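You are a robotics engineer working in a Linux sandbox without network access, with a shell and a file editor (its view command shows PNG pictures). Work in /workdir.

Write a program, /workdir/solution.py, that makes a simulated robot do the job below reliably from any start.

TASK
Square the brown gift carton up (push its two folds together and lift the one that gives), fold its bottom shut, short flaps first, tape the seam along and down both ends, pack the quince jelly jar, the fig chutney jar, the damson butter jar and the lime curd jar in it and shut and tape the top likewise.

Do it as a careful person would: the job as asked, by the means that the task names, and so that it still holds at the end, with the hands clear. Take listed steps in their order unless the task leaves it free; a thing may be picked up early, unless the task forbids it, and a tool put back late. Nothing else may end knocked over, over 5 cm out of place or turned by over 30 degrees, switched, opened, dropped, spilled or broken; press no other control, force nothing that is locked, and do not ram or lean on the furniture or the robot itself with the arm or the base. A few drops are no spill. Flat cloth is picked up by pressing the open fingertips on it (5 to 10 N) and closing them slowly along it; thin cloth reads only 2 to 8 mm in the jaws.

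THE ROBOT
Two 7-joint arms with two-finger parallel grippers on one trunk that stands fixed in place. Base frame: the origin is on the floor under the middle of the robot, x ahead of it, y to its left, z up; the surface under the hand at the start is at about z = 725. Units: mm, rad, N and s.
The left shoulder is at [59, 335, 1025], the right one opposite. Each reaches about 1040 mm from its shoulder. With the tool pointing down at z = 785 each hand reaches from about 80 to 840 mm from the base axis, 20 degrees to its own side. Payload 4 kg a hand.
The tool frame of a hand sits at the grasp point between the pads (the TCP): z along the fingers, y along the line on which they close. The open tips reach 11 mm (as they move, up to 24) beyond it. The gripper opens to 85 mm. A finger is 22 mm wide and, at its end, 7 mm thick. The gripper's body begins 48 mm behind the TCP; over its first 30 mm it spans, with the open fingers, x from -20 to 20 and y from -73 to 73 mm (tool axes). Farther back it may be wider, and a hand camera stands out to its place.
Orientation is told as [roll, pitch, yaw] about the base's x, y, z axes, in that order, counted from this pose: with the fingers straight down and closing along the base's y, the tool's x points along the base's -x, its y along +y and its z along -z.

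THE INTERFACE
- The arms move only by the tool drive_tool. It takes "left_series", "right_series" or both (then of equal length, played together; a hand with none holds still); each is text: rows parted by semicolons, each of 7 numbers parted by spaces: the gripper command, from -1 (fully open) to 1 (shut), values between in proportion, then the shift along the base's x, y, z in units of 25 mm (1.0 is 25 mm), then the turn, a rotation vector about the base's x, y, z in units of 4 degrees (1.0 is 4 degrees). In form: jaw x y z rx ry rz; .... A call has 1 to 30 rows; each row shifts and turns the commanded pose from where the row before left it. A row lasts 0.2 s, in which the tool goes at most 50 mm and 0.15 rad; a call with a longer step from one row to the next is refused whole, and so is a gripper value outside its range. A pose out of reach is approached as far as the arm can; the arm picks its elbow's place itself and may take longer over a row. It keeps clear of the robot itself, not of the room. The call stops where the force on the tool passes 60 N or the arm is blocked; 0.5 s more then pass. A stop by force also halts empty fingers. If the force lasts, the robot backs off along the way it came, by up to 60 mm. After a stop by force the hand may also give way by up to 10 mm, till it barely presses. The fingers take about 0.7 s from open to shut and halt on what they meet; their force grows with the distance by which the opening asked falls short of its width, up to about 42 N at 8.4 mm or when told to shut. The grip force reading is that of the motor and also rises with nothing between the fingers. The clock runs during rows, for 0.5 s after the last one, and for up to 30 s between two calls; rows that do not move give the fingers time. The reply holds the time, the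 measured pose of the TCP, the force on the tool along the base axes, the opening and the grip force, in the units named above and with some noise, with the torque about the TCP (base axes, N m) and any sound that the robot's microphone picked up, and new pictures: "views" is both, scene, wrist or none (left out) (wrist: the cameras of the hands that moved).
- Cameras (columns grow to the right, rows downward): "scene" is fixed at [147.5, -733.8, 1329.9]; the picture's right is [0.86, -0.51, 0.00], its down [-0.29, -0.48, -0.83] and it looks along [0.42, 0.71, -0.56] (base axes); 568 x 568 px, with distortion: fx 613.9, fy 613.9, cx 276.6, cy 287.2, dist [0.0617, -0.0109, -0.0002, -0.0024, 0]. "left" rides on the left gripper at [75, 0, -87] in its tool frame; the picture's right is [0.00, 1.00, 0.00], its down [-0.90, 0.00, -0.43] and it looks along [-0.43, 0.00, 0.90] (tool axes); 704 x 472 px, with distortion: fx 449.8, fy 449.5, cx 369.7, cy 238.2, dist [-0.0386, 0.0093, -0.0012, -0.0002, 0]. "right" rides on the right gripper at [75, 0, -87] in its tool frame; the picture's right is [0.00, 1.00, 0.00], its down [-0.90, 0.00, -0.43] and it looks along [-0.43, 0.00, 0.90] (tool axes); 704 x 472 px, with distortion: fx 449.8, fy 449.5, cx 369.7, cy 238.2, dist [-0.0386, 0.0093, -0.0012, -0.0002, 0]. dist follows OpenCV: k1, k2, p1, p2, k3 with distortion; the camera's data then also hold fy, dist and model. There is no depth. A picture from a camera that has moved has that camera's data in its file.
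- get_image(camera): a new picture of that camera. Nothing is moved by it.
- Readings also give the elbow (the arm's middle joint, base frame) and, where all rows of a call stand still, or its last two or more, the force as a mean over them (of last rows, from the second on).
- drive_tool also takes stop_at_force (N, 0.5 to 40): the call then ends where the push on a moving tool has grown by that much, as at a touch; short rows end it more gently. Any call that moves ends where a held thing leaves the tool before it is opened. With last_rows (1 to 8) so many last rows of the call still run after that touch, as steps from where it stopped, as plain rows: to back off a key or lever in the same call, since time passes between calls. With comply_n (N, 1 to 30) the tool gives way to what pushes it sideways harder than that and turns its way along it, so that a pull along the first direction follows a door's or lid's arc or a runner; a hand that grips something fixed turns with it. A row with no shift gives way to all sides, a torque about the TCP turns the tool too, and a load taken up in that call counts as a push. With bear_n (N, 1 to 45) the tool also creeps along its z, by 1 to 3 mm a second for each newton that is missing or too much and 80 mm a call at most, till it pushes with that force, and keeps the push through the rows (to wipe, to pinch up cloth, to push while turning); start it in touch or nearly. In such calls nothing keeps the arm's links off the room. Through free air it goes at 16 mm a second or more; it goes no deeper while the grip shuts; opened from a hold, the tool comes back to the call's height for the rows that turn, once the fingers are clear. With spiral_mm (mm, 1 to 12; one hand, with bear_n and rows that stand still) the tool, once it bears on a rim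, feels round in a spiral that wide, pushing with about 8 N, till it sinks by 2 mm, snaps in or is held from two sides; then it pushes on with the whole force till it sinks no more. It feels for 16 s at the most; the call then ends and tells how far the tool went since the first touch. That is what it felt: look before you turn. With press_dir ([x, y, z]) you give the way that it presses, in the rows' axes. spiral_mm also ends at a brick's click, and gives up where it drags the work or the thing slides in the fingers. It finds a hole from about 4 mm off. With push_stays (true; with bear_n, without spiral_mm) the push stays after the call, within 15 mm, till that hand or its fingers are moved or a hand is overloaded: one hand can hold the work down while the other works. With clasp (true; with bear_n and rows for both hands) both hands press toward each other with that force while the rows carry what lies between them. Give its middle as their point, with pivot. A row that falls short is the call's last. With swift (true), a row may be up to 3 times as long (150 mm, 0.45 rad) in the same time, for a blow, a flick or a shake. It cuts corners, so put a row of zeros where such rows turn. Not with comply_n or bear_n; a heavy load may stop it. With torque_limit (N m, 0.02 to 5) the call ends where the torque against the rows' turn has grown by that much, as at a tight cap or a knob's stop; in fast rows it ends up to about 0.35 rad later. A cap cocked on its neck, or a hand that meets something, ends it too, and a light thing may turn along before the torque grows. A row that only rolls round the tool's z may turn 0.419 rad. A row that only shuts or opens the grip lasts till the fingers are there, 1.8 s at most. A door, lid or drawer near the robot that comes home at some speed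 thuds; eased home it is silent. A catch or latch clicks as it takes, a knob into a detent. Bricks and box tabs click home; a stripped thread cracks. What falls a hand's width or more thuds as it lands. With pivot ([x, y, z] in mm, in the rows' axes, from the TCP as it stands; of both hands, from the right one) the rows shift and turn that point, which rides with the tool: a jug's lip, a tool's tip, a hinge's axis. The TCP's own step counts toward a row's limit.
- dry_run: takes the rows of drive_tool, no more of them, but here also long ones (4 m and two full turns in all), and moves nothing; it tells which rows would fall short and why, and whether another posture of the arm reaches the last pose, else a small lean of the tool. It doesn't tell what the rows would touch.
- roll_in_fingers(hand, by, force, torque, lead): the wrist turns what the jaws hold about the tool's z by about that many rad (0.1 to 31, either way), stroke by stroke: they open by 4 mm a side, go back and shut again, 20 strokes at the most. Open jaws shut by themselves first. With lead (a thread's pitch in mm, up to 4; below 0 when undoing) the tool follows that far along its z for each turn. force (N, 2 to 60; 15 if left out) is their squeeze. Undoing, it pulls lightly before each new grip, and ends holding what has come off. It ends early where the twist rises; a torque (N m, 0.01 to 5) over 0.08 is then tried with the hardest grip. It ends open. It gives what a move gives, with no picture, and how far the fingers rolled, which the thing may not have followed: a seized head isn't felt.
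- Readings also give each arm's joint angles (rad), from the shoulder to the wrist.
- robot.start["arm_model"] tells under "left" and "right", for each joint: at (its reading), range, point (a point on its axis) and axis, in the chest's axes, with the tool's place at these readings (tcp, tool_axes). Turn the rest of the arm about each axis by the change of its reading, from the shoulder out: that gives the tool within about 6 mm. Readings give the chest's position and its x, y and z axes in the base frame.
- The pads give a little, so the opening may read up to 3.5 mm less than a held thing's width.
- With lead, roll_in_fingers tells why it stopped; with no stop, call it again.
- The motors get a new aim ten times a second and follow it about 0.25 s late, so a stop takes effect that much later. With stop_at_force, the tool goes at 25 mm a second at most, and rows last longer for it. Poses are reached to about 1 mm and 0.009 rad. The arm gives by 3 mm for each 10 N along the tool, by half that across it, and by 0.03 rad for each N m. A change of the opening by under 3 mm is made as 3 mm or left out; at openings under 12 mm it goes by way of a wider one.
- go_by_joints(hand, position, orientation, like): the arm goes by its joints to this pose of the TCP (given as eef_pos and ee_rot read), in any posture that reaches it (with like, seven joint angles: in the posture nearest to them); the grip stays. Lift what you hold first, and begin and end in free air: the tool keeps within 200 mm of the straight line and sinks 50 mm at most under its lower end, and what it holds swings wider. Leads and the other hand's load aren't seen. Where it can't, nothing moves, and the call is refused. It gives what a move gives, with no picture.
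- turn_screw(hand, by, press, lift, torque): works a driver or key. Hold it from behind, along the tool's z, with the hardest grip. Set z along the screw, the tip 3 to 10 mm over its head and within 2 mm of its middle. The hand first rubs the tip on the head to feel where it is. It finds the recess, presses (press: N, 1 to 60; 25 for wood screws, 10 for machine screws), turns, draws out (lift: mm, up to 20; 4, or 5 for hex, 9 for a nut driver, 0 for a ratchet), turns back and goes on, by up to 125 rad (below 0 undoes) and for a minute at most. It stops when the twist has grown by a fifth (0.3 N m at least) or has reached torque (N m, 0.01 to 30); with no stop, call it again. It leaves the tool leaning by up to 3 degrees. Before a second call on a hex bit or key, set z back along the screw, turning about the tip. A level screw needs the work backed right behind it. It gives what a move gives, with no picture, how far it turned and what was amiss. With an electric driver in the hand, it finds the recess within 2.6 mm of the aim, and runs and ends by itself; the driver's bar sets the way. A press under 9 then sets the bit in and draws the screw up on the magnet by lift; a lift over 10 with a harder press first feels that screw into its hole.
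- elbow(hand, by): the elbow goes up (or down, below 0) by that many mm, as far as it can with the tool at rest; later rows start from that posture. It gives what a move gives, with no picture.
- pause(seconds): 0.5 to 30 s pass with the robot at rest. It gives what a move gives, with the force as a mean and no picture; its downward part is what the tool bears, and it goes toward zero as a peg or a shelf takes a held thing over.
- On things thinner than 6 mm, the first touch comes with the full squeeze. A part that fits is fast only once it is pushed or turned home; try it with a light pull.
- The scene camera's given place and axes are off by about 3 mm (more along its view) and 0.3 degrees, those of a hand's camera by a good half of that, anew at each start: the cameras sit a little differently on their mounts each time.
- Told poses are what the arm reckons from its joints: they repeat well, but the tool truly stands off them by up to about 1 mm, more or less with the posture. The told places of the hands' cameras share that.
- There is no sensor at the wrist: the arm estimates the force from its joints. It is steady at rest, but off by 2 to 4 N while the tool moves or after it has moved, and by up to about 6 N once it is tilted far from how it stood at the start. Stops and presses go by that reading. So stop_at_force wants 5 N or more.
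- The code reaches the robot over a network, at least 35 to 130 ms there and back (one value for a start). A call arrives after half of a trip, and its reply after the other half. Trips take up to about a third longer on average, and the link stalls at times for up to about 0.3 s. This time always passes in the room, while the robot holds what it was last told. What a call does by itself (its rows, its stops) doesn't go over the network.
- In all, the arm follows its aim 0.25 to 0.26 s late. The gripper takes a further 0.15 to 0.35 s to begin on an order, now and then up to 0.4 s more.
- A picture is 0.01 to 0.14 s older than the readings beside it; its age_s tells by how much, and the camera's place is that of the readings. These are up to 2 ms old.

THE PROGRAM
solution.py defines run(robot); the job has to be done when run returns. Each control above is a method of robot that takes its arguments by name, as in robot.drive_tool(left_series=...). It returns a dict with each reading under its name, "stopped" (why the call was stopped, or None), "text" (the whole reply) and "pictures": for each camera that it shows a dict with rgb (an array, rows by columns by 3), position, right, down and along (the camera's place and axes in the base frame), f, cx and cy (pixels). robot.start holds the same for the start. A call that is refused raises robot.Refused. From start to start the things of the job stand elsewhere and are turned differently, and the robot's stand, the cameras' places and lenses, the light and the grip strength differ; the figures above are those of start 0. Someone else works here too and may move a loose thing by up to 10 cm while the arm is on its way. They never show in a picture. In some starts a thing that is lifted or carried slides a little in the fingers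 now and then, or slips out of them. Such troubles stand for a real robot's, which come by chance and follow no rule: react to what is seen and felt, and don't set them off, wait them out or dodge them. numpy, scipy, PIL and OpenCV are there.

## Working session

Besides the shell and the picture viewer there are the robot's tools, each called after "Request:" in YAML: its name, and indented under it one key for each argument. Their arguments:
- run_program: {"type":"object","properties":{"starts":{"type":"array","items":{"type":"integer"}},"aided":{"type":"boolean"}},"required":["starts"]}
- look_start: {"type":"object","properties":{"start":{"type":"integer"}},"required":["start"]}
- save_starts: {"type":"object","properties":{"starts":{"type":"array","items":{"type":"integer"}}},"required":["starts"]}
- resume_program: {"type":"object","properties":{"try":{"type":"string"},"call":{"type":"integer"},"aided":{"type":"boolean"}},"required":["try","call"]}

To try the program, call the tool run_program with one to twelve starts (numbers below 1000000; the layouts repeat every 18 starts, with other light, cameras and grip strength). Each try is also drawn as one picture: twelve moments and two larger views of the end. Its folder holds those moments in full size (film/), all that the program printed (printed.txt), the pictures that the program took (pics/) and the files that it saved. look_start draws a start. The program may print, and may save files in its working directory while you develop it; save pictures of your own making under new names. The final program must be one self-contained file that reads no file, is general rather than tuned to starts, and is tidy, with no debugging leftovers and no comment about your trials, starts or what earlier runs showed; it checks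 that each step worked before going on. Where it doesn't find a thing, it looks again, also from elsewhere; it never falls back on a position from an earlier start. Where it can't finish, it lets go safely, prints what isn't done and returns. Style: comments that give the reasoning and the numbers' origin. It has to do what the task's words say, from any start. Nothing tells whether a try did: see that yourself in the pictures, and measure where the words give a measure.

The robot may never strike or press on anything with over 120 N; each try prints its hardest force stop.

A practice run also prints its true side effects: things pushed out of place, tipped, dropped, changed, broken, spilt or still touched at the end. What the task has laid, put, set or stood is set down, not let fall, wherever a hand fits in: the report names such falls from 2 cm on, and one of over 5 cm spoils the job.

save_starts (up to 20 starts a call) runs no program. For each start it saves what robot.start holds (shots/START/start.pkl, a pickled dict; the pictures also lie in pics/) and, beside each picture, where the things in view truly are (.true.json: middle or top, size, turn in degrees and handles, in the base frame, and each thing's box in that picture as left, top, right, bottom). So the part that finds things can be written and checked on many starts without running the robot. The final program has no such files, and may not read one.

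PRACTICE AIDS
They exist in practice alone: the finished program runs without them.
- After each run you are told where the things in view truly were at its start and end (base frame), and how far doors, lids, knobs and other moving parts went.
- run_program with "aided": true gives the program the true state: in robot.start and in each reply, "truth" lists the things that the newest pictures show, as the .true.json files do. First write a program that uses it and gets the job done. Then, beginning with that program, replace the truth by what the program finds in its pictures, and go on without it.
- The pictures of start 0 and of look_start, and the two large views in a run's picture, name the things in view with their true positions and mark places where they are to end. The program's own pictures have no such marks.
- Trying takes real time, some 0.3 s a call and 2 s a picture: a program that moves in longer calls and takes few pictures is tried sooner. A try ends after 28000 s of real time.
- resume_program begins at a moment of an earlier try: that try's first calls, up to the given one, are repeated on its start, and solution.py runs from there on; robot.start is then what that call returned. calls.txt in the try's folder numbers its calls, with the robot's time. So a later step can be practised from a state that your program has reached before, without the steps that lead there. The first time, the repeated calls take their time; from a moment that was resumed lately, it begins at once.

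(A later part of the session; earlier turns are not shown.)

```bash
cd /workdir/src; cat a_core.py b_things.py
```

```text
"""Square up a flat gift carton, tape its bottom, pack four jars, and tape its top.

Units are mm, degrees and N unless a name says otherwise; positions are in the base frame.
The carton is worked at one station between the arms, its seam running away from the robot:
the left hand works its near and left side, the right hand its far and right side.
"""
import re
from collections import namedtuple
from contextlib import suppress
from functools import partial
from itertools import product

import cv2
import numpy as np
from scipy.spatial.transform import Rotation

# ---------------------------------------------------------------- geometry

EX, EY, UP = np.eye(3)
DOWN = np.diag([-1.0, 1.0, -1.0])  # tool axes with the fingers down, closing along y
HANDS = ("left", "right")
SIDE = {"left": 1, "right": -1}


class Trouble(Exception):
    """A step did not work; the message says what was seen or felt."""


class Slip(Trouble):
    """What a hand carried has left it."""


def vec(*values):
    return np.array(values, float)


def unit(v):
    return v / np.linalg.norm(v)


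def sin(degrees):
    return np.sin(np.radians(degrees))


def cos(degrees):
    return np.cos(np.radians(degrees))


def turn(axis, degrees):
    return Rotation.from_rotvec(axis * np.radians(degrees)).as_matrix()


def heading(v):
    return np.degrees(np.arctan2(v[1], v[0]))


def wrap(degrees, period=360.0):
    return (degrees + period / 2) % period - period / 2


def at_height(p, z):
    return vec(p[0], p[1], z)


def flat_distance(a, b):
    return np.hypot(a[0] - b[0], a[1] - b[1])


def yawed(degrees):
    """Fingers down; at 0 the hand's camera is on the side toward the robot."""
    return turn(UP, degrees) @ DOWN


def leaning(side, lean, yaw):
    """Fingers down at this yaw, then the wrist leant to the left (side +1) or right (-1)."""
    return turn(EX, -side * lean) @ yawed(yaw)


def tip(side, opening=0.0):
    """The edge of the fingertips on the camera's side (+1) or the other (-1), in tool axes.

    The fingers are 22 wide and swing on 57 mm links: their ends lie 24 beyond the TCP
    when shut and 11 when fully open.
    """
    return vec(11 * side, 0, 57 * np.sqrt(1 - (opening / 114 - 0.103) ** 2) - 32.7)


class Frame:
    """Where a thing is on the level: its origin and its turn about the vertical."""

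    def __init__(self, origin, yaw):
        self.origin, self.yaw, self.axes = vec(*origin), yaw, turn(UP, yaw)

    def at(self, x, y, z=0.0):
        return self.origin + self.axes @ vec(x, y, z)

    def waypoint(self, point, axes, part=np.zeros(3), opening=None):
        """The waypoint that brings a part of the hand to a point; point and axes in this frame."""
        axes = self.axes @ axes
        return self.at(*point) - axes @ part, axes, opening


# ---------------------------------------------------------------- the arms

OPEN, SHUT = 85.0, 0.0
CAMERA = vec(75, 0, -87)  # in tool axes
# Resting places beside the station, and joint angles that reach them with the elbow up and
# a little outward. Every step starts from this posture, so that the arm, which picks its
# elbow's place itself, goes through the step clear of its joint limits and of the other arm.
REST = {"left": vec(450, 150, 1080), "right": vec(480, -430, 1080)}
POSTURE = {"left": (-0.17, 0.42, -0.92, 1.39, 0.33, 1.49, 2.40),
           "right": (-0.97, 0.57, -1.29, 1.38, 0.55, 1.58, 2.87)}


class Arms:
    """Moves the hands through waypoints (position, axes[, opening]); None keeps a part as it is."""

    def __init__(self, robot):
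        self.robot = robot
        self.reading = robot.start
        self.opening = {hand: min(OPEN, self.width(hand)) for hand in HANDS}
        self.aim = {hand: self.pose(hand) for hand in HANDS}
        self.sounds = []

    def pose(self, hand):
        axes = Rotation.from_euler("xyz", self.reading[hand + "_ee_rot"]).as_matrix() @ DOWN
        return vec(*self.reading[hand + "_eef_pos"]), axes

    def force(self, hand):
        return vec(*self.reading[hand + "_force"])

    def torque(self, hand):
        return vec(*self.reading[hand + "_wrist_torque"])

    def width(self, hand):
        return self.reading[hand + "_grip_width"]

    def span(self):
        return abs(self.pose("left")[0][1] - self.pose("right")[0][1])

    def note(self, reply):
        self.reading = reply
        for heard in re.findall(r"^heard: (.*)$", reply["text"], re.M):
            self.sounds += heard.split(", ")
        return reply

    def settle(self, *hands):
        """Count the next moves from where these hands really are. Only for hands in free air."""
        for hand in hands:
            self.aim[hand] = self.pose(hand)

    def _rows(self, paths, step, swing):
        """Cut the waypoints into rows of at most step mm and swing rad, as absolute poses."""
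        now = {hand: (*self.aim[hand], self.opening[hand]) for hand in paths}
        rows = []
        for points in zip(*paths.values()):
            goal, shift, spin = {}, {}, {}
            for hand, point in zip(paths, points):
                goal[hand] = tuple(old if new is None else new
                                   for old, new in zip(now[hand], (*point, None)))
                shift[hand] = goal[hand][0] - now[hand][0]
                spin[hand] = Rotation.from_matrix(goal[hand][1] @ now[hand][1].T).as_rotvec()
            count = int(np.ceil(max(max(np.linalg.norm(shift[hand]) / step,
                                        np.linalg.norm(spin[hand]) / swing, 0.5)
                                    for hand in paths) - 1e-6))
            for k in range(1, count + 1):
                rows.append({hand: (now[hand][0] + shift[hand] * k / count,
                                    Rotation.from_rotvec(spin[hand] * k / count).as_matrix() @ now[hand][1],
                                    goal[hand][2]) for hand in paths})
            now = goal
        return rows

    def _series(self, hand, rows):
        text, (p, axes) = [], self.aim[hand]
        for row in rows:
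            q, next_axes, opening = row[hand]
            spin = Rotation.from_matrix(next_axes @ axes.T).as_rotvec(degrees=True)
            numbers = (1 - 2 * opening / OPEN, *((q - p) / 25), *(spin / 4))
            text.append(" ".join(f"{n:.4f}" for n in numbers))
            p, axes = q, next_axes
        return ";".join(text)

    def move(self, left=None, right=None, step=40.0, swing=0.14, rest=0, carrying=(), **options):
        """Play the waypoints, then stand still for rest rows. True if stop_at_force ended it.

        The robot also stops where it believes that a held thing has left a hand. That counts
        only for the hands named in carrying: fingers that leave a flap set it off as well.
        """
        paths = {hand: path for hand, path in zip(HANDS, (left, right)) if path}
        rows = self._rows(paths, step, swing)
        rows += rows[-1:] * rest
        false_alarms = 0
        while rows:
            now, rows = rows[:30], rows[30:]
            series = {hand + "_series": self._series(hand, now) for hand in paths}
            try:
                reply = self.note(self.robot.drive_tool(**series, **options))
            except self.robot.Refused as refusal:
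                raise Trouble(f"a move was refused: {refusal}") from None
            why = reply["stopped"]
            where = re.search(r"stopped in row (\d+)(?: \((\w+) hand\))?", reply["text"])
            done = min(int(where[1]), len(now)) if why and where else len(now)
            for hand in paths:
                self.aim[hand], self.opening[hand] = now[done - 1][hand][:2], now[done - 1][hand][2]
            if not why:
                continue
            # After a stop the robot counts from the measured poses, which ends an idle hand's press.
            pressing = {hand: [self.aim[hand]] for hand in HANDS if hand not in paths
                        and np.linalg.norm(self.aim[hand][0] - self.pose(hand)[0]) > 1.5}
            self.settle(*HANDS)
            if "as much as was asked" not in why and "left the tool" not in why:
                raise Trouble(f"a move was stopped: {why}")
            if pressing:
                self.move(**pressing)
            if "as much as was asked" in why:
                return True
            false_alarms += 1
            if where and where[2] in carrying or false_alarms > 5:
                raise Slip("what was carried left the hand")
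            rows = now[done - 1:] + rows
            rows = self._rows({hand: [row[hand] for row in rows] for hand in paths}, step + 1, swing + 0.005)
        for hand in paths:
            if np.linalg.norm(self.pose(hand)[0] - self.aim[hand][0]) > 40:
                self.settle(hand)
                raise Trouble(f"the {hand} hand did not get to its aim")
        return False

    def go(self, hand, *waypoints, **options):
        return self.move(**{hand: waypoints}, **options)

    def both(self, waypoint, stages, **options):
        """Move both hands alike: waypoint(side, *stage) gives each hand's part in each stage."""
        return self.move(**{hand: [waypoint(SIDE[hand], *stage) for stage in stages]
                            for hand in HANDS}, **options)

    def shift(self, hand, by, **options):
        return self.go(hand, (self.aim[hand][0] + by, None), **options)

    def withdraw(self, hand, distance):
        self.shift(hand, -self.aim[hand][1][:, 2] * distance)

    def press(self, hand, force, depth, unloaded=0.0):
        """Lower a hand, by no more than depth, till it bears down with this force.

        The reading is only steady at rest, hence the steps. The hand then keeps its aim
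        below the surface, so the press lasts while the other hand works.
        """
        for _ in range(int(depth / 1.5)):
            if self.force(hand)[2] - unloaded >= force:
                break
            self.shift(hand, -1.5 * UP, rest=1)
        return self.force(hand)[2] - unloaded

    def grip(self, hand, opening):
        """Drive the jaws to an opening and return the width that they end at."""
        self.go(hand, (None, None, opening), rest=3)
        return self.width(hand)

    def wait(self, seconds):
        self.note(self.robot.pause(seconds=seconds))

    def rest(self, hand, yaw):
        """Take a hand that is in free air to its resting place and posture, at this yaw.

        The left wrist reaches yaws from 0 to 270, the right one from 0 to -270.
        """
        p = self.aim[hand][0]
        self.go(hand, (at_height(p, max(p[2], 1000)), None), (REST[hand], None))
        like = [*POSTURE[hand][:6], POSTURE[hand][6] - float(np.radians(abs(yaw)))]
        try:
            self.note(self.robot.go_by_joints(hand=hand, position=REST[hand].tolist(), like=like,
                                              orientation=[0.0, 0.0, float(np.radians(wrap(yaw)))]))
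        except self.robot.Refused as refusal:
            raise Trouble(f"the {hand} arm cannot reach its resting posture: {refusal}") from None
        self.settle(hand)

    def look(self, hand, camera_at, yaw, tilt):
        """A picture from a given place of the hand's camera, with the fingers open.

        The camera sits 25 degrees askew on the hand, so at that tilt it looks straight down.
        """
        axes = turn(UP, yaw) @ turn(EY, tilt) @ DOWN
        self.go(hand, (camera_at - axes @ CAMERA, axes, OPEN), rest=1, views="wrist")
        return self.reading["pictures"][hand]



# ---------------------------------------------------------------- the things, as measured

TABLE = 725.0
# The carton. Its frame has x along the seam, away from the robot; sizes run from crease to
# crease in the middle of the board.
BOARD = 3.5
HALF_LENGTH, HALF_WIDTH, WALL, FLAP = 97.0, 72.0, 96.0, 71.0
CREASES = {"bottom": TABLE + 167, "top": TABLE + 98}  # height of the end that is being shut
# Lying flat it has x along its creases, toward the top flaps, and its short wall on the left.
FLAT_LONG, FLAT_SHORT, HALF_TUBE = 190.0, 140.0, 119.5
HALF_FLAT = (FLAT_LONG + FLAT_SHORT) / 2
# The jars, with the hue of each lid in degrees.
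JARS = {"quince jelly": 55, "fig chutney": 280, "damson butter": 212, "lime curd": 110}
# Where each jar goes in the carton, and the hand's yaw: a diamond leaves the fingers room
# beside every jar, and the hand's camera looks outward over the nearest wall.
PACKING = {"quince jelly": (0, -37, 270), "fig chutney": (0, 37, 90),
           "damson butter": (46, 0, 0), "lime curd": (-46, 0, 180)}
JAR_RADIUS, LID_HEIGHT = 25.0, TABLE + 66
TRAY_RIM = np.array([(x * a, y * b, 0) for x, y in ((1, 1), (-1, 1), (-1, -1), (1, -1))
                     for a, b in ((95, 88), (83, 100))[::x * y]], float)
# The tape gun lies on its side. Its frame has x from the handle to the head and z upward.
GUN_HEIGHT = TABLE + 29
HUB, HUB_RADIUS = vec(35, 10, 27), 35.0  # top of the red hub in the tape roll
HANDLE = (-153, -20, -28, -6)  # from and to in x, and in y
# Discs (x, y, radius) that cover its outline.
GUN_DISCS = ((35, 10, 52), (110, -15, 25), (141, -51, 18), (-35, -10, 25), (-90, -17, 15), (-142, -17, 15))
ROLLER = vec(141.3, -51, 0)
HEEL = ROLLER - 29 * UP  # the end of the roller that lies on the table
# The hand's pose in that frame: as near the head as the fingers fit, and slanted, since the
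# pads then touch a longer piece of the handle and hold a third more torque.
Hold = namedtuple("Hold", "point axes")
HOLD = Hold(vec(-50, -18, 0), turn(EY, 20) @ yawed(180))


def slid(along, across, sag):
    """The hold after the gun has slid in the fingers and its head has sagged by an angle."""
    return Hold(HOLD.point - (along, across, 0), turn(EY, -sag) @ HOLD.axes)
```

```bash
cd /workdir/src; cat c_vision.py d_eyes.py
```

```text
# ---------------------------------------------------------------- finding things in pictures
#
# A thing is a list of flat faces, and a "shade" is a picture in which it is lighter than what
# lies around it. Its silhouette is first searched for coarsely, then fitted to the edges.

def project(view, points):
    """Pixels (column, row) of points of any array shape, with OpenCV's lens model."""
    x, y, depth = np.moveaxis((points - view["position"])
                              @ np.transpose([view["right"], view["down"], view["along"]]), -1, 0)
    x, y = (np.clip(v / np.maximum(depth, 1), -1.5, 1.5) for v in (x, y))
    k1, k2, p1, p2, k3 = view["dist"]
    r2 = x * x + y * y
    radial = 1 + r2 * (k1 + r2 * (k2 + r2 * k3))
    return np.stack([view["cx"] + view["f"] * (x * radial + 2 * p1 * x * y + p2 * (r2 + 2 * x * x)),
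                     view["cy"] + view["fy"] * (y * radial + 2 * p2 * x * y + p1 * (r2 + 2 * y * y))], -1)


def sample(image, pixels):
    """The image at a grid of pixels, NaN outside of it."""
    return cv2.remap(image, pixels.astype(np.float32), None, cv2.INTER_LINEAR, borderValue=(np.nan,) * 3)


def colours(view):
    """Hue (degrees), saturation and value (0 to 1), with the grain smoothed away."""
    rgb = cv2.GaussianBlur(view["rgb"].astype(np.float32) / 255, (0, 0), 1.0)
    return cv2.split(cv2.cvtColor(rgb, cv2.COLOR_RGB2HSV))


def ramp(values, low, high):
    return np.clip((values - low) / (high - low), 0, 1)


def board_shade(view):
    """Board is 8 degrees yellower than the wood of table and floor, and half again as light as
    the table. Each makes a step of about 1, whatever the exposure and the colour cast."""
    hue, saturation, value = colours(view)
    tray = ramp(hue, 41, 45) * ramp(saturation, 0.48, 0.56)
    brown = ramp(saturation, 0.05, 0.12) * ramp(hue, 80, 64) * (1 - tray)
    return brown * (4 * ramp(hue, 15, 47) + 2 * np.log(np.maximum(value, 0.15) / 0.15))


def hue_shade(view, wanted, within):
    hue, saturation, _ = colours(view)
    return 2 * ramp(np.abs(wrap(hue - wanted)), within * 1.3, within * 0.7) * ramp(saturation, 0.1, 0.25)


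def lid_shade(view, name):
    if name != "quince jelly":
        return hue_shade(view, JARS[name], 28)
    # This lid is yellow like the tray, but lighter and with more blue in it. Its
    # lettering and then its white label (20 mm wide) are wiped out of the shade.
    hue, saturation, value = colours(view)
    yellow_or_white = np.maximum(ramp(np.abs(hue - JARS[name]), 20, 12), ramp(saturation, 0.15, 0.08))
    shade = yellow_or_white * 2 * np.log(np.maximum(value ** 2 * (1 - saturation), 0.1) / 0.1)
    pixels_per_mm = view["f"] * view["along"][2] / (LID_HEIGHT - view["position"][2])
    for operation, width in ((cv2.MORPH_CLOSE, 5), (cv2.MORPH_OPEN, 28)):
        brush = cv2.getStructuringElement(cv2.MORPH_ELLIPSE, (int(width * pixels_per_mm) | 1,) * 2)
        shade = cv2.morphologyEx(shade, operation, brush)
    return shade


def rectangle(x0, x1, y0, y1, z=0.0):
    return np.array([(x0, y0, z), (x1, y0, z), (x1, y1, z), (x0, y1, z)], float)


def disc(centre, radius):
    return np.array([centre + radius * vec(cos(a), sin(a), 0) for a in range(0, 360, 15)])


def placed(faces, x, y, z, yaw):
    return [face @ turn(UP, yaw).T + (x, y, z) for face in faces]


def filled(polygons, shape):
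    mask = np.zeros(shape, np.uint8)
    for polygon in polygons:
        cv2.fillPoly(mask, [np.round(polygon * 16).astype(np.int32)], 1, shift=4)
    return mask


def slopes(image):
    image = cv2.GaussianBlur(image, (0, 0), 1.0)
    return [cv2.Sobel(image, cv2.CV_32F, *order, scale=1 / 8) for order in ((1, 0), (0, 1))]


def search(view, shade, faces, z, yaws):
    """The (x, y, yaw) at which the shade falls off best across the silhouette of the faces."""
    camera, along = vec(*view["position"]), vec(*view["along"])
    distance = (z - camera[2]) / along[2]
    middle, pitch = camera + distance * along, distance / 170  # a cell is under 3 pixels wide
    cells = np.moveaxis(np.mgrid[-140:141, -140:141][::-1], 0, -1) * pitch
    ground = np.dstack([middle[:2] + cells, np.full(cells.shape[:2], z)])
    fall = np.nan_to_num(slopes(sample(shade, project(view, ground))))
    fall /= np.sqrt((fall ** 2).sum(0) + 0.15 ** 2)  # no edge counts for more than a fair one
    best = (-np.inf,)
    for yaw in yaws:
        shadows = [(face - camera)[:, :2] * (z - camera[2]) / (face - camera)[:, 2:] + (camera - middle)[:2]
                   for face in placed(faces, *middle, yaw)]
        half = int(max(np.abs(shadow).max() for shadow in shadows) / pitch) + 5
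        outline = slopes(filled([s / pitch + half for s in shadows], (2 * half + 1,) * 2).astype(np.float32))
        match = sum(cv2.filter2D(f, -1, o, borderType=cv2.BORDER_CONSTANT) for f, o in zip(fall, outline))
        _, score, _, (column, row) = cv2.minMaxLoc(match)
        best = max(best, (score, *ground[row, column, :2], yaw))
    return best[1:]


def fit(view, shade, model, guess, slack, reach=12, spacing=4, within=2, keep=lambda points: True):
    """Adjust the numbers that model turns into faces till the silhouette lies on the edges.

    Each number is held to its guess within about its slack. Edges are sought within reach
    pixels, at points spacing mm apart. Returns the numbers, and the share of those points
    that end within so many pixels of an edge.
    """
    # One more number is the pixels by which blur makes the thing look larger all round.
    guess, slack = vec(*guess, 0), vec(*slack, 1)
    numbers = guess
    # The points round each face, as weights of its corners.
    weights = []
    for face in model(*guess[:-1]):
        corners = np.eye(len(face))
        lengths = np.linalg.norm(np.roll(face, -1, 0) - face, axis=1)
        weights.append(np.vstack([np.linspace(a, b, 2 * int(length / spacing + 1) + 1)[1::2]
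                                  for a, b, length in zip(corners, np.roll(corners, -1, 0), lengths)]))

    def rim(numbers):
        return np.vstack([w @ face for w, face in zip(weights, model(*numbers[:-1]))])

    for reach in (reach, reach * 0.6, reach * 0.3 + 1, within + 1):
        polygons = [project(view, face) for face in model(*numbers[:-1])]
        normals = []
        for w, polygon in zip(weights, polygons):
            sides = np.roll(polygon, -1, 0) - polygon
            sides = sides[np.argmax((w > 0) & (np.roll(w, -1, 1) > 0), axis=1)]
            normals.append(sides[:, ::-1] * (1, -1) * np.sign(cv2.contourArea(np.float32(polygon), True)))
        normals = np.vstack(normals)
        normals /= np.linalg.norm(normals, axis=1, keepdims=True) + 1e-9
        pixels = project(view, rim(numbers))
        covered = filled(polygons, shade.shape).astype(np.float32)
        outer = (sample(covered, (pixels + 2.5 * normals)[None])[0] < 0.5) & keep(rim(numbers))
        offsets = np.arange(-reach - 1.5, reach + 1.6, 0.5)
        across = sample(shade, pixels[:, None] + offsets[:, None] * normals[:, None])
        drop = cv2.GaussianBlur(np.nan_to_num(across[:, :-6] - across[:, 6:]), (7, 1), 1.5)
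        offset, found = offsets[3:-3][drop.argmax(1)], outer & (drop.max(1) > 0.3)
        if found.sum() < 12:
            return numbers[:-1], 0.0

        def misses(trial):
            moved = ((project(view, rim(trial)) - pixels) * normals).sum(1)
            return (moved + trial[-1] - offset)[found]

        for _ in range(3):  # Gauss-Newton steps, in which stray edges count less and less
            miss = misses(numbers)
            rates = np.transpose([misses(numbers + step) - miss for step in np.diag(slack * 0.01)]) / 0.01
            trust = 0.1 / (1 + (miss / (reach / 3)) ** 2)  # neighbouring points err alike
            numbers = numbers - slack * np.linalg.solve(rates.T * trust @ rates + np.eye(len(slack)),
                                                        rates.T * trust @ miss + (numbers - guess) / slack)
    return numbers[:-1], float(np.sum(np.abs(misses(numbers)) < within) / outer.sum())


def locate(view, shade, faces, z, yaws, least):
    """The frame of a rigid thing at height z, if at least this share of its outline is seen."""
    (x, y, yaw), share = fit(view, shade, lambda x, y, yaw: placed(faces, x, y, z, yaw),
                             search(view, shade, faces, z, yaws), (20, 20, 10), reach=8)
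    LAST.append(round(share,2))#DEV
    return Frame((x, y, z), wrap(yaw)) if share > least else None


def find_flat(view):
    # The folds bulge 2 mm beyond their creases, and the flaps stop as far short of them.
    faces = [rectangle(-x, x, -y, y, 2 * BOARD) for x, y in ((WALL / 2, HALF_FLAT + 2), (HALF_TUBE, HALF_FLAT - 2))]
    flat = locate(view, board_shade(view), faces, TABLE, range(-90, 90, 3), 0.6)
    if flat is None:
        return None

    def slot_darkness(side):
        """The slots between the upper flaps lie where the short wall meets the long one."""
        y = side * (HALF_FLAT - FLAT_SHORT)
        points = [[flat.at(x, y + dy, 2 * BOARD) for dy in range(-9, 10)] for x in range(-110, 111, 4)
                  if abs(x) > WALL / 2 + 5]
        value = sample(colours(view)[2], project(view, np.array(points)))
        return np.nanmean(np.median(value, axis=1) - value.min(axis=1))

    return flat if slot_darkness(1) > slot_darkness(-1) else Frame(flat.origin, wrap(flat.yaw + 180))


def find_tube(view):
    """The frame of the upper wall of the opened carton, with the angle of its sharp corners."""
    def faces(corner):
        """About the upper wall's middle; the left wall slopes down and outward."""
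        top = rectangle(-HALF_TUBE, HALF_TUBE, -HALF_LENGTH, HALF_LENGTH)
        slope = 2 * HALF_WIDTH * vec(0, cos(corner), -sin(corner))
        return [top, np.vstack([top[2:], top[:1:-1] + slope])]

    def height(corner):
        return TABLE + BOARD / 2 + 2 * HALF_WIDTH * sin(corner)

    shade = board_shade(view)
    tries = [fit(view, shade, lambda x, y, yaw, corner: placed(faces(corner), x, y, height(corner), yaw),
                 (*search(view, shade, faces(corner), height(corner), range(-30, 31, 3)), corner),
                 (20, 20, 10, 15)) for corner in (45, 55, 65, 75)]
    (x, y, yaw, corner), share = max(tries, key=lambda result: result[1])
    LAST.append(round(share,2))#DEV
    if share < 0.6:
        return None
    tube = Frame((x, y, height(corner)), yaw)
    tube.corner = corner
    return tube


def box_faces(skew, *flaps):
    """The upper end of a standing carton; flaps are the inward angles of far, left, near, right."""
    along, across = vec(HALF_LENGTH, 0, 0), HALF_WIDTH * vec(sin(skew), cos(skew), 0)
    faces, sides = [], ((along, across), (across, -along), (-along, -across), (-across, along))
    for (crease, half), angle in zip(sides, flaps):
        outward = unit(np.cross(half, UP))
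        half = half - 2 * unit(half)  # the slots between the flaps
        foot = crease + outward * BOARD / 2
        end = crease + (FLAP * UP + BOARD / 2 * outward) @ turn(np.cross(outward, UP), -angle)
        faces.append(np.array([foot - half, foot + half, end + half, end - half]))
    along, across = along + BOARD / 2 * unit(along), across + BOARD / 2 * unit(across)
    return faces + [np.array([along + across, across - along, -along - across, along - across])]


# The flaps as they stand at each stage of the work, having sprung back.
UPRIGHT, SPREAD, AJAR, CLOSED = (0, 0, 0, 0), (0, -36, 0, -36), (88, 52, 88, 52), (90, 90, 90, 90)
STAGES = (UPRIGHT, SPREAD, AJAR, CLOSED, (55, 0, 55, 0), (55, -36, 55, -36), (75, 0, 75, 50), (75, -36, 75, 50))


def find_box(view, end, stages, held=None):
    """The frame of a standing carton's upper end, with its flaps' angles and their nearest stage.

    Under the left hand only its far half shows; held is then where it was seen last.
    """
    shade, z, tries = board_shade(view), CREASES[end], []
    for stage, skew in product(stages, (-3, 7)):  # it springs back from square by up to 10 degrees
        place = ((*held.origin[:2], held.yaw) if held
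                 else search(view, shade, box_faces(skew, *stage), z, range(-42, 43, 3)))
        # Flaps that were never bent stand within 2 degrees; bent ones spring back less alike.
        slack = (20, 20, 10, 4, *(1 if angle in (0, 90) else 8 for angle in stage))
        tries.append((*fit(view, shade, lambda x, y, yaw, *shape: placed(box_faces(*shape), x, y, z, yaw),
                           (*place, skew, *stage), slack, reach=36 if held else 16,
                           keep=lambda points: points[:, 0] > (place[0] - 20 if held else 0)), stage))
    (x, y, yaw, skew, *flaps), share, stage = max(tries, key=lambda result: result[1])
    LAST.append(([round(t[1],2) for t in tries],np.round([skew,*flaps]).astype(int).tolist()))#DEV
    if share < 0.55:
        return None
    box = Frame((x, y, z), yaw)
    box.stage, box.flaps = stage, flaps
    return box


def find_gun(view):
    faces = [disc(HUB, HUB_RADIUS), *(rectangle(*HANDLE, z) for z in (-12, 12))]
    return locate(view, hue_shade(view, 3, 13), faces, GUN_HEIGHT, range(0, 360, 4), 0.6)


def find_slide(view, position, axes):
    """How far the gun has slid and sagged in a hand at this pose, as slid takes it."""
    def hub(*slide):
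        hold = slid(*slide)
        return [position + (disc(HUB, HUB_RADIUS) - hold.point) @ hold.axes @ axes.T]

    # The hub is 40 mm from the camera, so a degree of sag moves its rim by 10 pixels.
    shade = hue_shade(view, 3, 13) * ramp(colours(view)[2], 0.25, 0.4)
    slide, share = fit(view, shade, hub, (0, 0, 2), (20, 3, 10), reach=120, spacing=1, within=5)
    LAST.append(round(share,2))#DEV
    return slide if share > 0.5 else None


def find_tape(view, box, side):
    """The taped shares of one end wall's upper 40 mm and of the seam's half on that side."""
    def taped(points):
        """Tape has half the blue of the board beside it, and up to 0.85 of it where it glares."""
        rows = np.array([[box.at(x, y, z) for y in (-48, -9, 9, 48)] for x, z in points])
        blue = 1 - sample(colours(view)[1], project(view, rows))
        LAST.append(np.round(np.max(blue[:, 1:3].max(1) / blue[:, ::3].mean(1)),2))#DEV
        return np.mean(blue[:, 1:3].max(1) < 0.9 * blue[:, ::3].mean(1))

    return (taped([(side * (HALF_LENGTH + BOARD / 2), -z) for z in range(12, 41, 4)]),
            taped([(side * x, BOARD / 2) for x in range(0, 86, 5)]))


def find_jar(view, name):
    faces = [disc(vec(0, 0, z), JAR_RADIUS) for z in (-1, -9)]
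    return locate(view, lid_shade(view, name), faces, LID_HEIGHT, [0], 0.6)


def find_tray(view):
    tray = locate(view, hue_shade(view, 53, 14), [TRAY_RIM], TABLE + 12, range(0, 180, 3), 0.55)
    if tray:
        tray.outline = np.vstack([np.linspace(tray.at(*a), tray.at(*b), 12)[:, :2]
                                  for a, b in zip(TRAY_RIM, np.roll(TRAY_RIM, 1, 0))])
        tray.jars = {name: jar.origin for name in JARS if (jar := find_jar(view, name))}
    return tray
LAST=[]#DEV

# ---------------------------------------------------------------- looking

# Further viewpoints for a thing that is not where it was expected, as shifts of the camera.
DETOURS = (vec(0, 0, 90), vec(-70, -70, 90), vec(60, 70, 90), vec(60, -90, 60), vec(-70, 70, 60))


class Eyes:
    """Finds things with the hands' cameras, always ending on a view from straight above."""

    def __init__(self, arms):
        self.arms = arms
        self.squint = {hand: np.zeros(2) for hand in HANDS}  # pixels that each camera is off by
        self.view = None

    def look(self, hand, camera_at, yaw, tilt):
        view = self.arms.look(hand, camera_at, yaw, tilt)
        self.view = dict(view, cx=view["cx"] + self.squint[hand][0], cy=view["cy"] + self.squint[hand][1])
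        return self.view

    def above(self, what, find, near, height, hand="right", yaw=-90, tilt=25, aside=vec(0, 0, 0),
              detours=DETOURS):
        spot, detour, detours = near, None, list(detours)
        for _ in range(len(detours) + 4):
            camera_at = at_height(spot, height) + aside + (0 if detour is None else detour)
            camera_at[2] = min(camera_at[2], 1320)  # higher up the wrist cannot bend down enough
            found = find(self.look(hand, camera_at, yaw, tilt))
            if found is None:
                if not detours:
                    break
                spot, detour = near, detours.pop(0)
            elif detour is None and flat_distance(found.origin, spot) < 40:
                return found
            else:
                spot, detour = found.origin, None
        raise Trouble(f"{what} is not to be seen")

    def calibrate(self, near):
        """The right camera's mount is off by some 2 mm and 0.2 degrees. Seen from opposite
        sides the gun seems shifted opposite ways, and truly lies midway. Returns its frame."""
        first = self.gun(near, yaw=0)
        self.arms.rest("right", -180)
        second = self.gun(first.origin)
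        hubs = np.array([first.at(*HUB), second.at(*HUB)])
        if flat_distance(*hubs) < 16:  # any more, and it has been moved meanwhile
            self.squint["right"] += project(self.view, hubs[1]) - project(self.view, hubs.mean(0))
        return second

    def flat(self, near):
        return self.above("the flat carton", find_flat, near, 1270)

    def tube(self, near, detours=DETOURS):
        return self.above("the opened carton", find_tube, near, 1250, detours=detours)

    def box(self, near, end, stages=STAGES, detours=DETOURS):
        return self.above(f"the carton's {end}", lambda view: find_box(view, end, stages),
                          near, CREASES[end] + 380, detours=detours)

    def held_box(self, box, end):
        """The left hand stands on the near half, so the camera keeps over the far half."""
        return self.above(f"the carton's shut {end}", lambda view: find_box(view, end, [CLOSED], held=box),
                          box.origin, CREASES[end] + 270, aside=vec(60, 0, 0),
                          detours=(vec(15, -25, 50), vec(25, 15, -30)))

    def is_taped(self, box):
        """True if tape runs down both end walls and along the seam.

        Call it right after box: tape that glares in the slanted views is plain in that one.
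        """
        from_above = self.view
        for side, yaw in ((1, -180), (-1, 0)):
            self.arms.rest("right", yaw)
            wall, seam = find_tape(self.look("right", box.at(side * 240, 0, 220), yaw, 0), box, side)
            if wall < 0.8 or max(seam, find_tape(from_above, box, side)[1]) < 0.8:
                return False
        return True

    def gun(self, near, height=1150, yaw=-180):
        return self.above("the tape gun", find_gun, near, height, yaw=yaw, tilt=15, aside=vec(25, 0, 0))

    def slide(self):
        """How the gun lies in the right hand."""
        for _ in range(2):
            self.arms.go("right", (None, None), rest=1, views="wrist")
            slide = find_slide(self.arms.reading["pictures"]["right"], *self.arms.pose("right"))
            if slide is not None:
                return slide
        raise Trouble("the gun is not in the hand as it should be")

    def tray(self, near):
        return self.above("the tray", find_tray, near, 1200, hand="left", yaw=90, tilt=18)

    def jar(self, name, near, yaw):
        """Seen from where the hand hangs over it, ready to take it at this yaw."""
        return self.above(f"the {name} jar", lambda view: find_jar(view, name), near, 975,
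                          hand="left", yaw=yaw, tilt=0, aside=yawed(yaw) @ CAMERA * vec(1, 1, 0),
                          detours=[detour + 110 * UP for detour in DETOURS])
```

```bash
cd /workdir/src; sed -n 1,330p e_steps.py
```

```text
# ---------------------------------------------------------------- the steps


def on_flap(box, outward, along, angle, axes):
    """Waypoint of shut fingers that fold a flap inward by angle, touching its outer face.

    The flap's crease lies toward outward from the box's middle. The fingers start near the
    flap's end and work toward its middle as it goes down, where it no longer slips off them.
    """
    crease = outward * (HALF_LENGTH if outward[0] else HALF_WIDTH) + along
    up_flap = UP * cos(angle) - outward * sin(angle)
    face = UP * sin(angle) + outward * cos(angle)
    stand_off = BOARD / 2 + 11 * abs(axes[:, 0] @ face)  # an edge of the fingertips touches first
    point = crease + up_flap * (61 - 18 * sin(max(angle, 0))) + face * stand_off
    return box.waypoint(point, axes, tip(0), SHUT)


def shifted(waypoint, by):
    return (waypoint[0] + by, *waypoint[1:])


def holding_gun(part, at, axes, hold=HOLD):
    """The waypoint that brings a part of the gun to a point, with the gun turned to these axes."""
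    return at + axes @ (hold.point - part), axes @ hold.axes


def rolled_up(gun, share, hold=HOLD):
    """The gun on its way from its side (share 0) to nearly upright (1), its heel on the table.

    Lifted flat, its head would twist it out of the pads; upright, they bear it squarely.
    """
    axes = (turn(UP, gun.yaw + (-35 - gun.yaw) * share) @ turn(EY, 25 * share ** 2)
            @ turn(EX, 75 * share))
    return holding_gun(HEEL, gun.at(*HEEL) + UP * 12 * np.hypot(*axes[2, :2]), axes, hold)


def gun_route(gun):
    """From the heel's last touch to beside the station, within the reach of the wrist."""
    return [(rolled_up(gun, 1)[0] + 100 * UP, turn(UP, -30) @ turn(EY, 45) @ turn(EX, 90) @ HOLD.axes),
            (vec(500, -420, 1050), turn(EY, 65) @ turn(EX, 90) @ HOLD.axes)]


CLASP_DEPTH = 60  # below the box's upper end


def clasp(side, place, roll, slope, squeeze=4.5):
    """Waypoint of a hand whose fingers slope down at a long wall, one edge of their tips on it."""
    edge = 1 if slope >= 0 else -1
    spin = turn(EY, roll)
    point = vec(0, side * (73.3 - 0.85 * abs(sin(slope)) - squeeze), 11 * edge)
    return place.waypoint(spin @ point, spin @ leaning(side, 90 - slope, 90 * side), tip(edge, 50), 50)


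def between(a, b, share):
    return Frame(a.origin + (b.origin - a.origin) * share, a.yaw + (b.yaw - a.yaw) * share)


def astride(box, angle, opening=50):
    """Waypoint of the left hand with the left long flap between its jaws. The outer finger
    folds the flap, so that in the end one finger stands on each long flap."""
    radius = 60 - 13 * sin(max(angle, 0))
    point = (-58, HALF_WIDTH - radius * sin(angle) + BOARD / 2 * cos(angle) - 25,
             radius * cos(angle) + BOARD / 2 * sin(angle))
    return box.waypoint(point, turn(EY, -10) @ DOWN, tip(1, 50), opening)


class Job:
    """The steps. Each looks first at how things stand, so it can be tried again."""

    def __init__(self, robot):
        self.arms = Arms(robot)
        self.eyes = Eyes(self.arms)
        self.gun = self.tray = self.carton = None  # where each was last seen
        self.flat_place = self.station = None
        self.gun_place = None  # where the gun belongs, while it is away from there
        self.hold = HOLD
        self.pushed = self.lifted = self.turned = False  # what has been begun with the carton
        self.put_down = None  # frees a hand of what it carries, should a step go wrong

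    def rest(self, left, right):
        self.arms.rest("right", right)
        self.arms.rest("left", left)

    def let_go(self):
        """After trouble: set down what is carried, and lift both hands clear."""
        put_down, self.put_down = self.put_down, None
        if put_down:
            with suppress(Trouble):
                put_down()
        for hand in HANDS:
            with suppress(Trouble):
                self.arms.grip(hand, min(OPEN, self.arms.width(hand) + 15))
                if self.arms.aim[hand][0][2] < 1000:
                    self.arms.withdraw(hand, 50)
                    self.arms.go(hand, (at_height(self.arms.aim[hand][0], 1040), None))

    def survey(self):
        """Find the tray and the gun, and choose the working places between them."""
        self.rest(90, 0)
        self.tray = self.eyes.tray(vec(500, 110, 0))
        self.gun = self.eyes.calibrate(vec(480, -520, 0))
        # Within this patch both arms reach the folds, and the left one the lying tube's flap.
        places = [Frame((x, y, TABLE), 0) for x in range(490, 551, 5) for y in range(-310, -159, 3)]
        self.flat_place = max(places, key=lambda place: min(self.room_for_flat(place), 20)
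                              - 0.05 * flat_distance(place.origin, (500, -215))).origin
        self.station = vec(465, min(-200, self.tray.outline[:, 1].min() - 115), TABLE)
        self.carton = Frame(self.flat_place, 0)

    def room_for_flat(self, flat):
        """The least gap between the things around and the flat carton with a hand at each fold."""
        tall = [(*jar[:2], JAR_RADIUS) for jar in self.tray.jars.values()]
        tall += [(*self.gun.at(x, y)[:2], radius) for x, y, radius in GUN_DISCS]
        every = tall + [(x, y, 0) for x, y in self.tray.outline]

        def gap(discs, half_size):
            discs = np.array(discs)
            beyond = np.abs((discs[:, :2] - flat.origin[:2]) @ flat.axes[:2, :2]) - half_size
            return np.min(np.linalg.norm(np.maximum(beyond, 0), axis=1)
                          + np.minimum(beyond.max(axis=1), 0) - discs[:, 2])

        # The carton itself, the fingertips, and the fingers' wider links above them.
        return min(gap(every, (HALF_TUBE, HALF_FLAT)), gap(every, (10, HALF_FLAT + 31)),
                   gap(tall, (47, HALF_FLAT + 44)))

    # ---- squaring up

    def square_up(self):
        if self.pushed:
            with suppress(Trouble):  # the try before may have opened it after all
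                return self.look_at_tube(detours=())
        self.line_up()
        self.push_folds()
        self.look_at_tube()

    def look_at_tube(self, detours=DETOURS):
        self.rest(90, -90)
        self.carton = self.eyes.tube(self.carton.origin, detours)
        return self.carton

    def line_up(self):
        """Slide the flat carton to where each hand has one of its folds on its own side."""
        for _ in range(7):
            self.rest(90, -90)
            flat = self.carton = self.eyes.flat(self.carton.origin)
            miss = flat_distance(self.flat_place, flat.origin)
            if abs(flat.yaw) < 6 and (miss < 5 or miss < 20 and self.room_for_flat(flat) > 5):
                return
            self.slide(flat)
        raise Trouble("the flat carton does not slide into place")

    def slide(self, flat):
        """Two fingertips pressed on the carton drag it: they grip it better than the table does."""
        arms = self.arms
        swing = np.clip(-flat.yaw, -48, 48)
        start = Frame(flat.origin, -swing / 2)
        across = flat.axes.T @ start.axes[:, 1]
        spread = 1 / max(abs(across[0]) / (HALF_TUBE - 22), abs(across[1]) / (HALF_FLAT - 25))

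        def finger(side, place, height):
            return place.waypoint((0, side * spread, height), leaning(side, 15, 90 * side), tip(-1), SHUT)

        arms.both(finger, [(start, 200), (start, 30)])
        arms.both(finger, [(start, 14)], step=5, rest=2)
        for hand in HANDS:
            if arms.press(hand, 7, depth=14, unloaded=arms.force(hand)[2]) < 4:
                raise Trouble("the fingers do not feel the flat carton")
        depth = {SIDE[hand]: arms.aim[hand][0][2] - finger(SIDE[hand], start, 0)[0][2] for hand in HANDS}
        # Lying far askew, it first goes to the middle, so that its corners swing clear.
        askew = abs(flat.yaw) > 35
        goal = vec(455, *self.flat_place[1:]) if abs(flat.yaw) > 48 else self.flat_place
        stages = [(Frame(flat.origin + (goal - flat.origin) * min(1, t * (2 if askew else 1)),
                         start.yaw + swing * (max(0, 2 * t - 1) if askew else t)),)
                  for t in np.linspace(0, 1, 9)[1:]]
        arms.both(lambda side, place: finger(side, place, depth[side]), stages, step=10, swing=0.06)
        arms.both(finger, [(*stages[-1], 200)])
        self.carton = Frame(goal, flat.yaw + swing)

    def push_folds(self):
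        """Push the two folds together, lift the one that gives, and bend the creases well over."""
        arms, flat = self.arms, self.carton
        height = {1: 0.0, -1: 0.0}

        def at_fold(side, inward, lift):
            point = (0, side * (HALF_FLAT - inward), height[side] + lift[side < 0])
            return flat.waypoint(point, leaning(side, 6, 90 * side), tip(1), SHUT)

        def above_table(hand, edge):
            p, axes = arms.pose(hand)
            return (p + axes @ tip(edge))[2] - TABLE

        # The folds are 7 mm thick, so each hand feels for the table to get its height right.
        arms.both(at_fold, [(-7, (200, 200)), (-7, (30, 30))])
        arms.both(at_fold, [(-7, (12, 12))], step=6)
        arms.both(at_fold, [(-7, (0.5, 0.5))], step=3, rest=2)
        table = {SIDE[hand]: above_table(hand, -1) for hand in HANDS}
        if max(table.values()) > 3:
            raise Trouble("a finger came down on something beside the fold")
        # The left fold is met at its middle, the right one a little higher, so the left gives.
        wanted = {1: table[1] + 3.5, -1: table[-1] + 5.4}
        height.update(wanted)
        for _ in range(3):
            arms.both(at_fold, [(-3, (0, 0))], rest=1)
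            errors = {SIDE[hand]: wanted[SIDE[hand]] - above_table(hand, 1) for hand in HANDS}
            if max(map(abs, errors.values())) < 0.4:
                break
            for side in errors:
                height[side] += 0.7 * errors[side]
        arms.both(at_fold, [(6, (0, 0))], step=2, rest=2)
        height.update(wanted)
        flat_span, self.pushed = arms.span(), True
        # The arms give about 1 mm a newton, and the fold gives at 15 to 30 N. It then opens by
        # the 20 degrees that these heights allow, which brings the hands 7 mm nearer.
        lifting = [(6, (20, 0)), (12, (20, 0)), (16, (32, 8))]
        arms.both(at_fold, lifting, step=2, rest=2)
        for inward in (20, 24, 28, 32):
            arms.both(at_fold, [(inward, (44, 16))], step=3, rest=2)
            if arms.span() < flat_span - 5:
                break

        def opened(side, corner, rise, left_lean, right_lean, squeeze):
            """The lower crease stays on the table, the short wall beside it rises by rise, and
            the corners at the fingers are open by corner."""
            wall, slope = (FLAT_LONG, corner - rise) if side > 0 else (FLAT_SHORT, rise)
            lean = left_lean if side > 0 else right_lean
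            point = (0, HALF_FLAT - FLAT_LONG + side * (wall * cos(slope) - squeeze),
                     max(4 + wall * sin(slope), table[side] + 1.5 + 22 * sin(lean)))
            return flat.waypoint(point, leaning(side, lean, 90 * side), tip(1), SHUT)

        stages = np.array([(40, 21, 12, 12, 9), (60, 33, 18, 18, 2), (90, 53, 25, 25, -2),
                           (110, 66, 35, 35, -2), (125, 78, 40, 40, -2), (100, 75, 32, 32, -2),
                           (80, 72, 28, 22, -2), (60, 58, 25, 15, -2), (45, 45, 25, 15, -8)], float)
        arms.both(opened, stages[:1], step=8, rest=1)
        if arms.span() > flat_span - 8:
            arms.both(at_fold, [*lifting[::-1], (6, (0, 0)), (-7, (0, 0))], step=5)
            raise Trouble("neither fold gives")
        for before, stage in zip(stages, stages[1:]):
            arms.both(opened, np.linspace(before, stage, 5)[1:], step=8, rest=1)
        arms.move(**{hand: [(arms.aim[hand][0] + flat.axes @ vec(0, SIDE[hand] * out, up), None)
                            for out, up in ((22, 25), (40, 220))] for hand in HANDS})

    def stand_up(self):
        """Take the lying tube by a bottom flap, bend it square, and stand it bottom up."""
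        arms = self.arms
        if self.lifted:
            with suppress(Trouble):  # it may have come to stand after all
                return self.look_at_box("bottom", [UPRIGHT], detours=())
        tube = self.look_at_tube()
        arms.rest("right", -90)
        # The level hand comes from the left front: straight from the front is the robot's trunk.
        axes = turn(UP, -45) @ turn(EY, -90) @ turn(UP, 90) @ DOWN
        pinch = vec(-WALL / 2 - 45, -10, 0)
        take = tube.waypoint(pinch, axes, opening=60)
        back = tube.axes @ vec(-60, 0, 0)
        # Between level and upright the hand swings 35 degrees to the left. The straight way leads
        # through the stretched wrist, from which it may come out wound up to its stop.
        halfway = turn(UP, 35) @ turn(EY, 45) @ axes
        arms.go("left", (vec(470, -120, 1040), halfway, 60), shifted(take, back + 140 * UP), shifted(take, back))
        if arms.go("left", take, stop_at_force=15) or not 2 < arms.grip("left", SHUT) < 6:
            raise Trouble("the left hand missed the flap")

        def upright(crease, yaw):
            """The pinched flap straight up, the middle of its crease at this point."""
            return Frame(crease, yaw).waypoint(turn(EY, 90) @ (pinch + WALL / 2 * EX), turn(EY, 90) @ axes)

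        def set_down():
            down = upright(at_height(self.station, CREASES["bottom"]) + HALF_WIDTH * EY, 90)
            arms.go("left", shifted(down, 75 * UP), shifted(down, 25 * UP), carrying=["left"])
            arms.go("left", shifted(down, -1 * UP), step=4, stop_at_force=12)
            arms.grip("left", 40)
            arms.shift("left", -60 * down[1][:, 2] + 30 * UP)
            self.carton = Frame(self.station, 0)

        def let_wall_go():
            arms.grip("right", 40)
            arms.withdraw("right", 80)
            arms.go("right", (REST["right"] + vec(0, -50, 20), yawed(-90)))

        # It hangs clear of the jars and the gun, with its far wall in the left hand.
        crease = vec(530, -230, CREASES["bottom"] + 75)
        self.lifted = True
        arms.go("left", (at_height(take[0], 1000), None), (vec(470, -210, 1060), halfway),
                upright(crease + 30 * UP, 35), upright(crease, 0), carrying=["left"])

        def near_wall(corner):
            point = crease + vec(-FLAT_SHORT * sin(corner) - BOARD, FLAT_SHORT * cos(corner) - 60, 45)
            return point, leaning(-1, 30, -90)

        # The creases spring back by some 50 degrees, so they are bent that far beyond square.
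        self.put_down = lambda: (let_wall_go(), set_down())
        corner = tube.corner - 4
        point, slant = near_wall(corner)
        arms.go("right", (point - 80 * slant[:, 2], slant, 55))
        arms.go("right", (point, slant), step=15)
        if not 2 < arms.grip("right", SHUT) < 6:
            raise Trouble("the right hand missed the flap")
        arms.go("right", *map(near_wall, np.linspace(corner, 137, 9)[1:]), step=15, carrying=HANDS)
        arms.wait(3)
        arms.go("right", *map(near_wall, np.linspace(137, 92, 6)[1:]), step=15, carrying=HANDS)
        let_wall_go()
        self.put_down = None
        set_down()
        self.look_at_box("bottom", [UPRIGHT])

    def look_at_box(self, end, stages=STAGES, left=0, detours=DETOURS):
        self.rest(left, -90)
        self.carton = self.eyes.box(self.carton.origin, end, stages, detours)
        return self.carton

    def box_at_station(self, end, left=0):
        """Look at the standing carton. Only near the station do the hands reach all round it,
        so from anywhere else they slide it back there."""
        for _ in range(3):
            box = self.look_at_box(end, left=left)
            if flat_distance(box.origin, self.station) < 30 and abs(box.yaw) < 10:
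                return box
            self.rest(90, -90)
            start = self.clasp_box()
            goal = Frame(at_height(self.station, start.origin[2]), 0)
            self.arms.both(clasp, [(between(start, goal, t), 0, 45) for t in np.linspace(0, 1, 6)], step=8)
            self.arms.both(clasp, [(goal, 0, 45, -60), (Frame(goal.at(0, 0, 220), 0), 0, 45, -80)])
            self.carton = goal
        raise Trouble("the carton does not slide to its station")

    # ---- shutting an end

    def shut(self, end):
        box = self.box_at_station(end)
        if box.stage not in (AJAR, CLOSED):
            self.fold(end)
```

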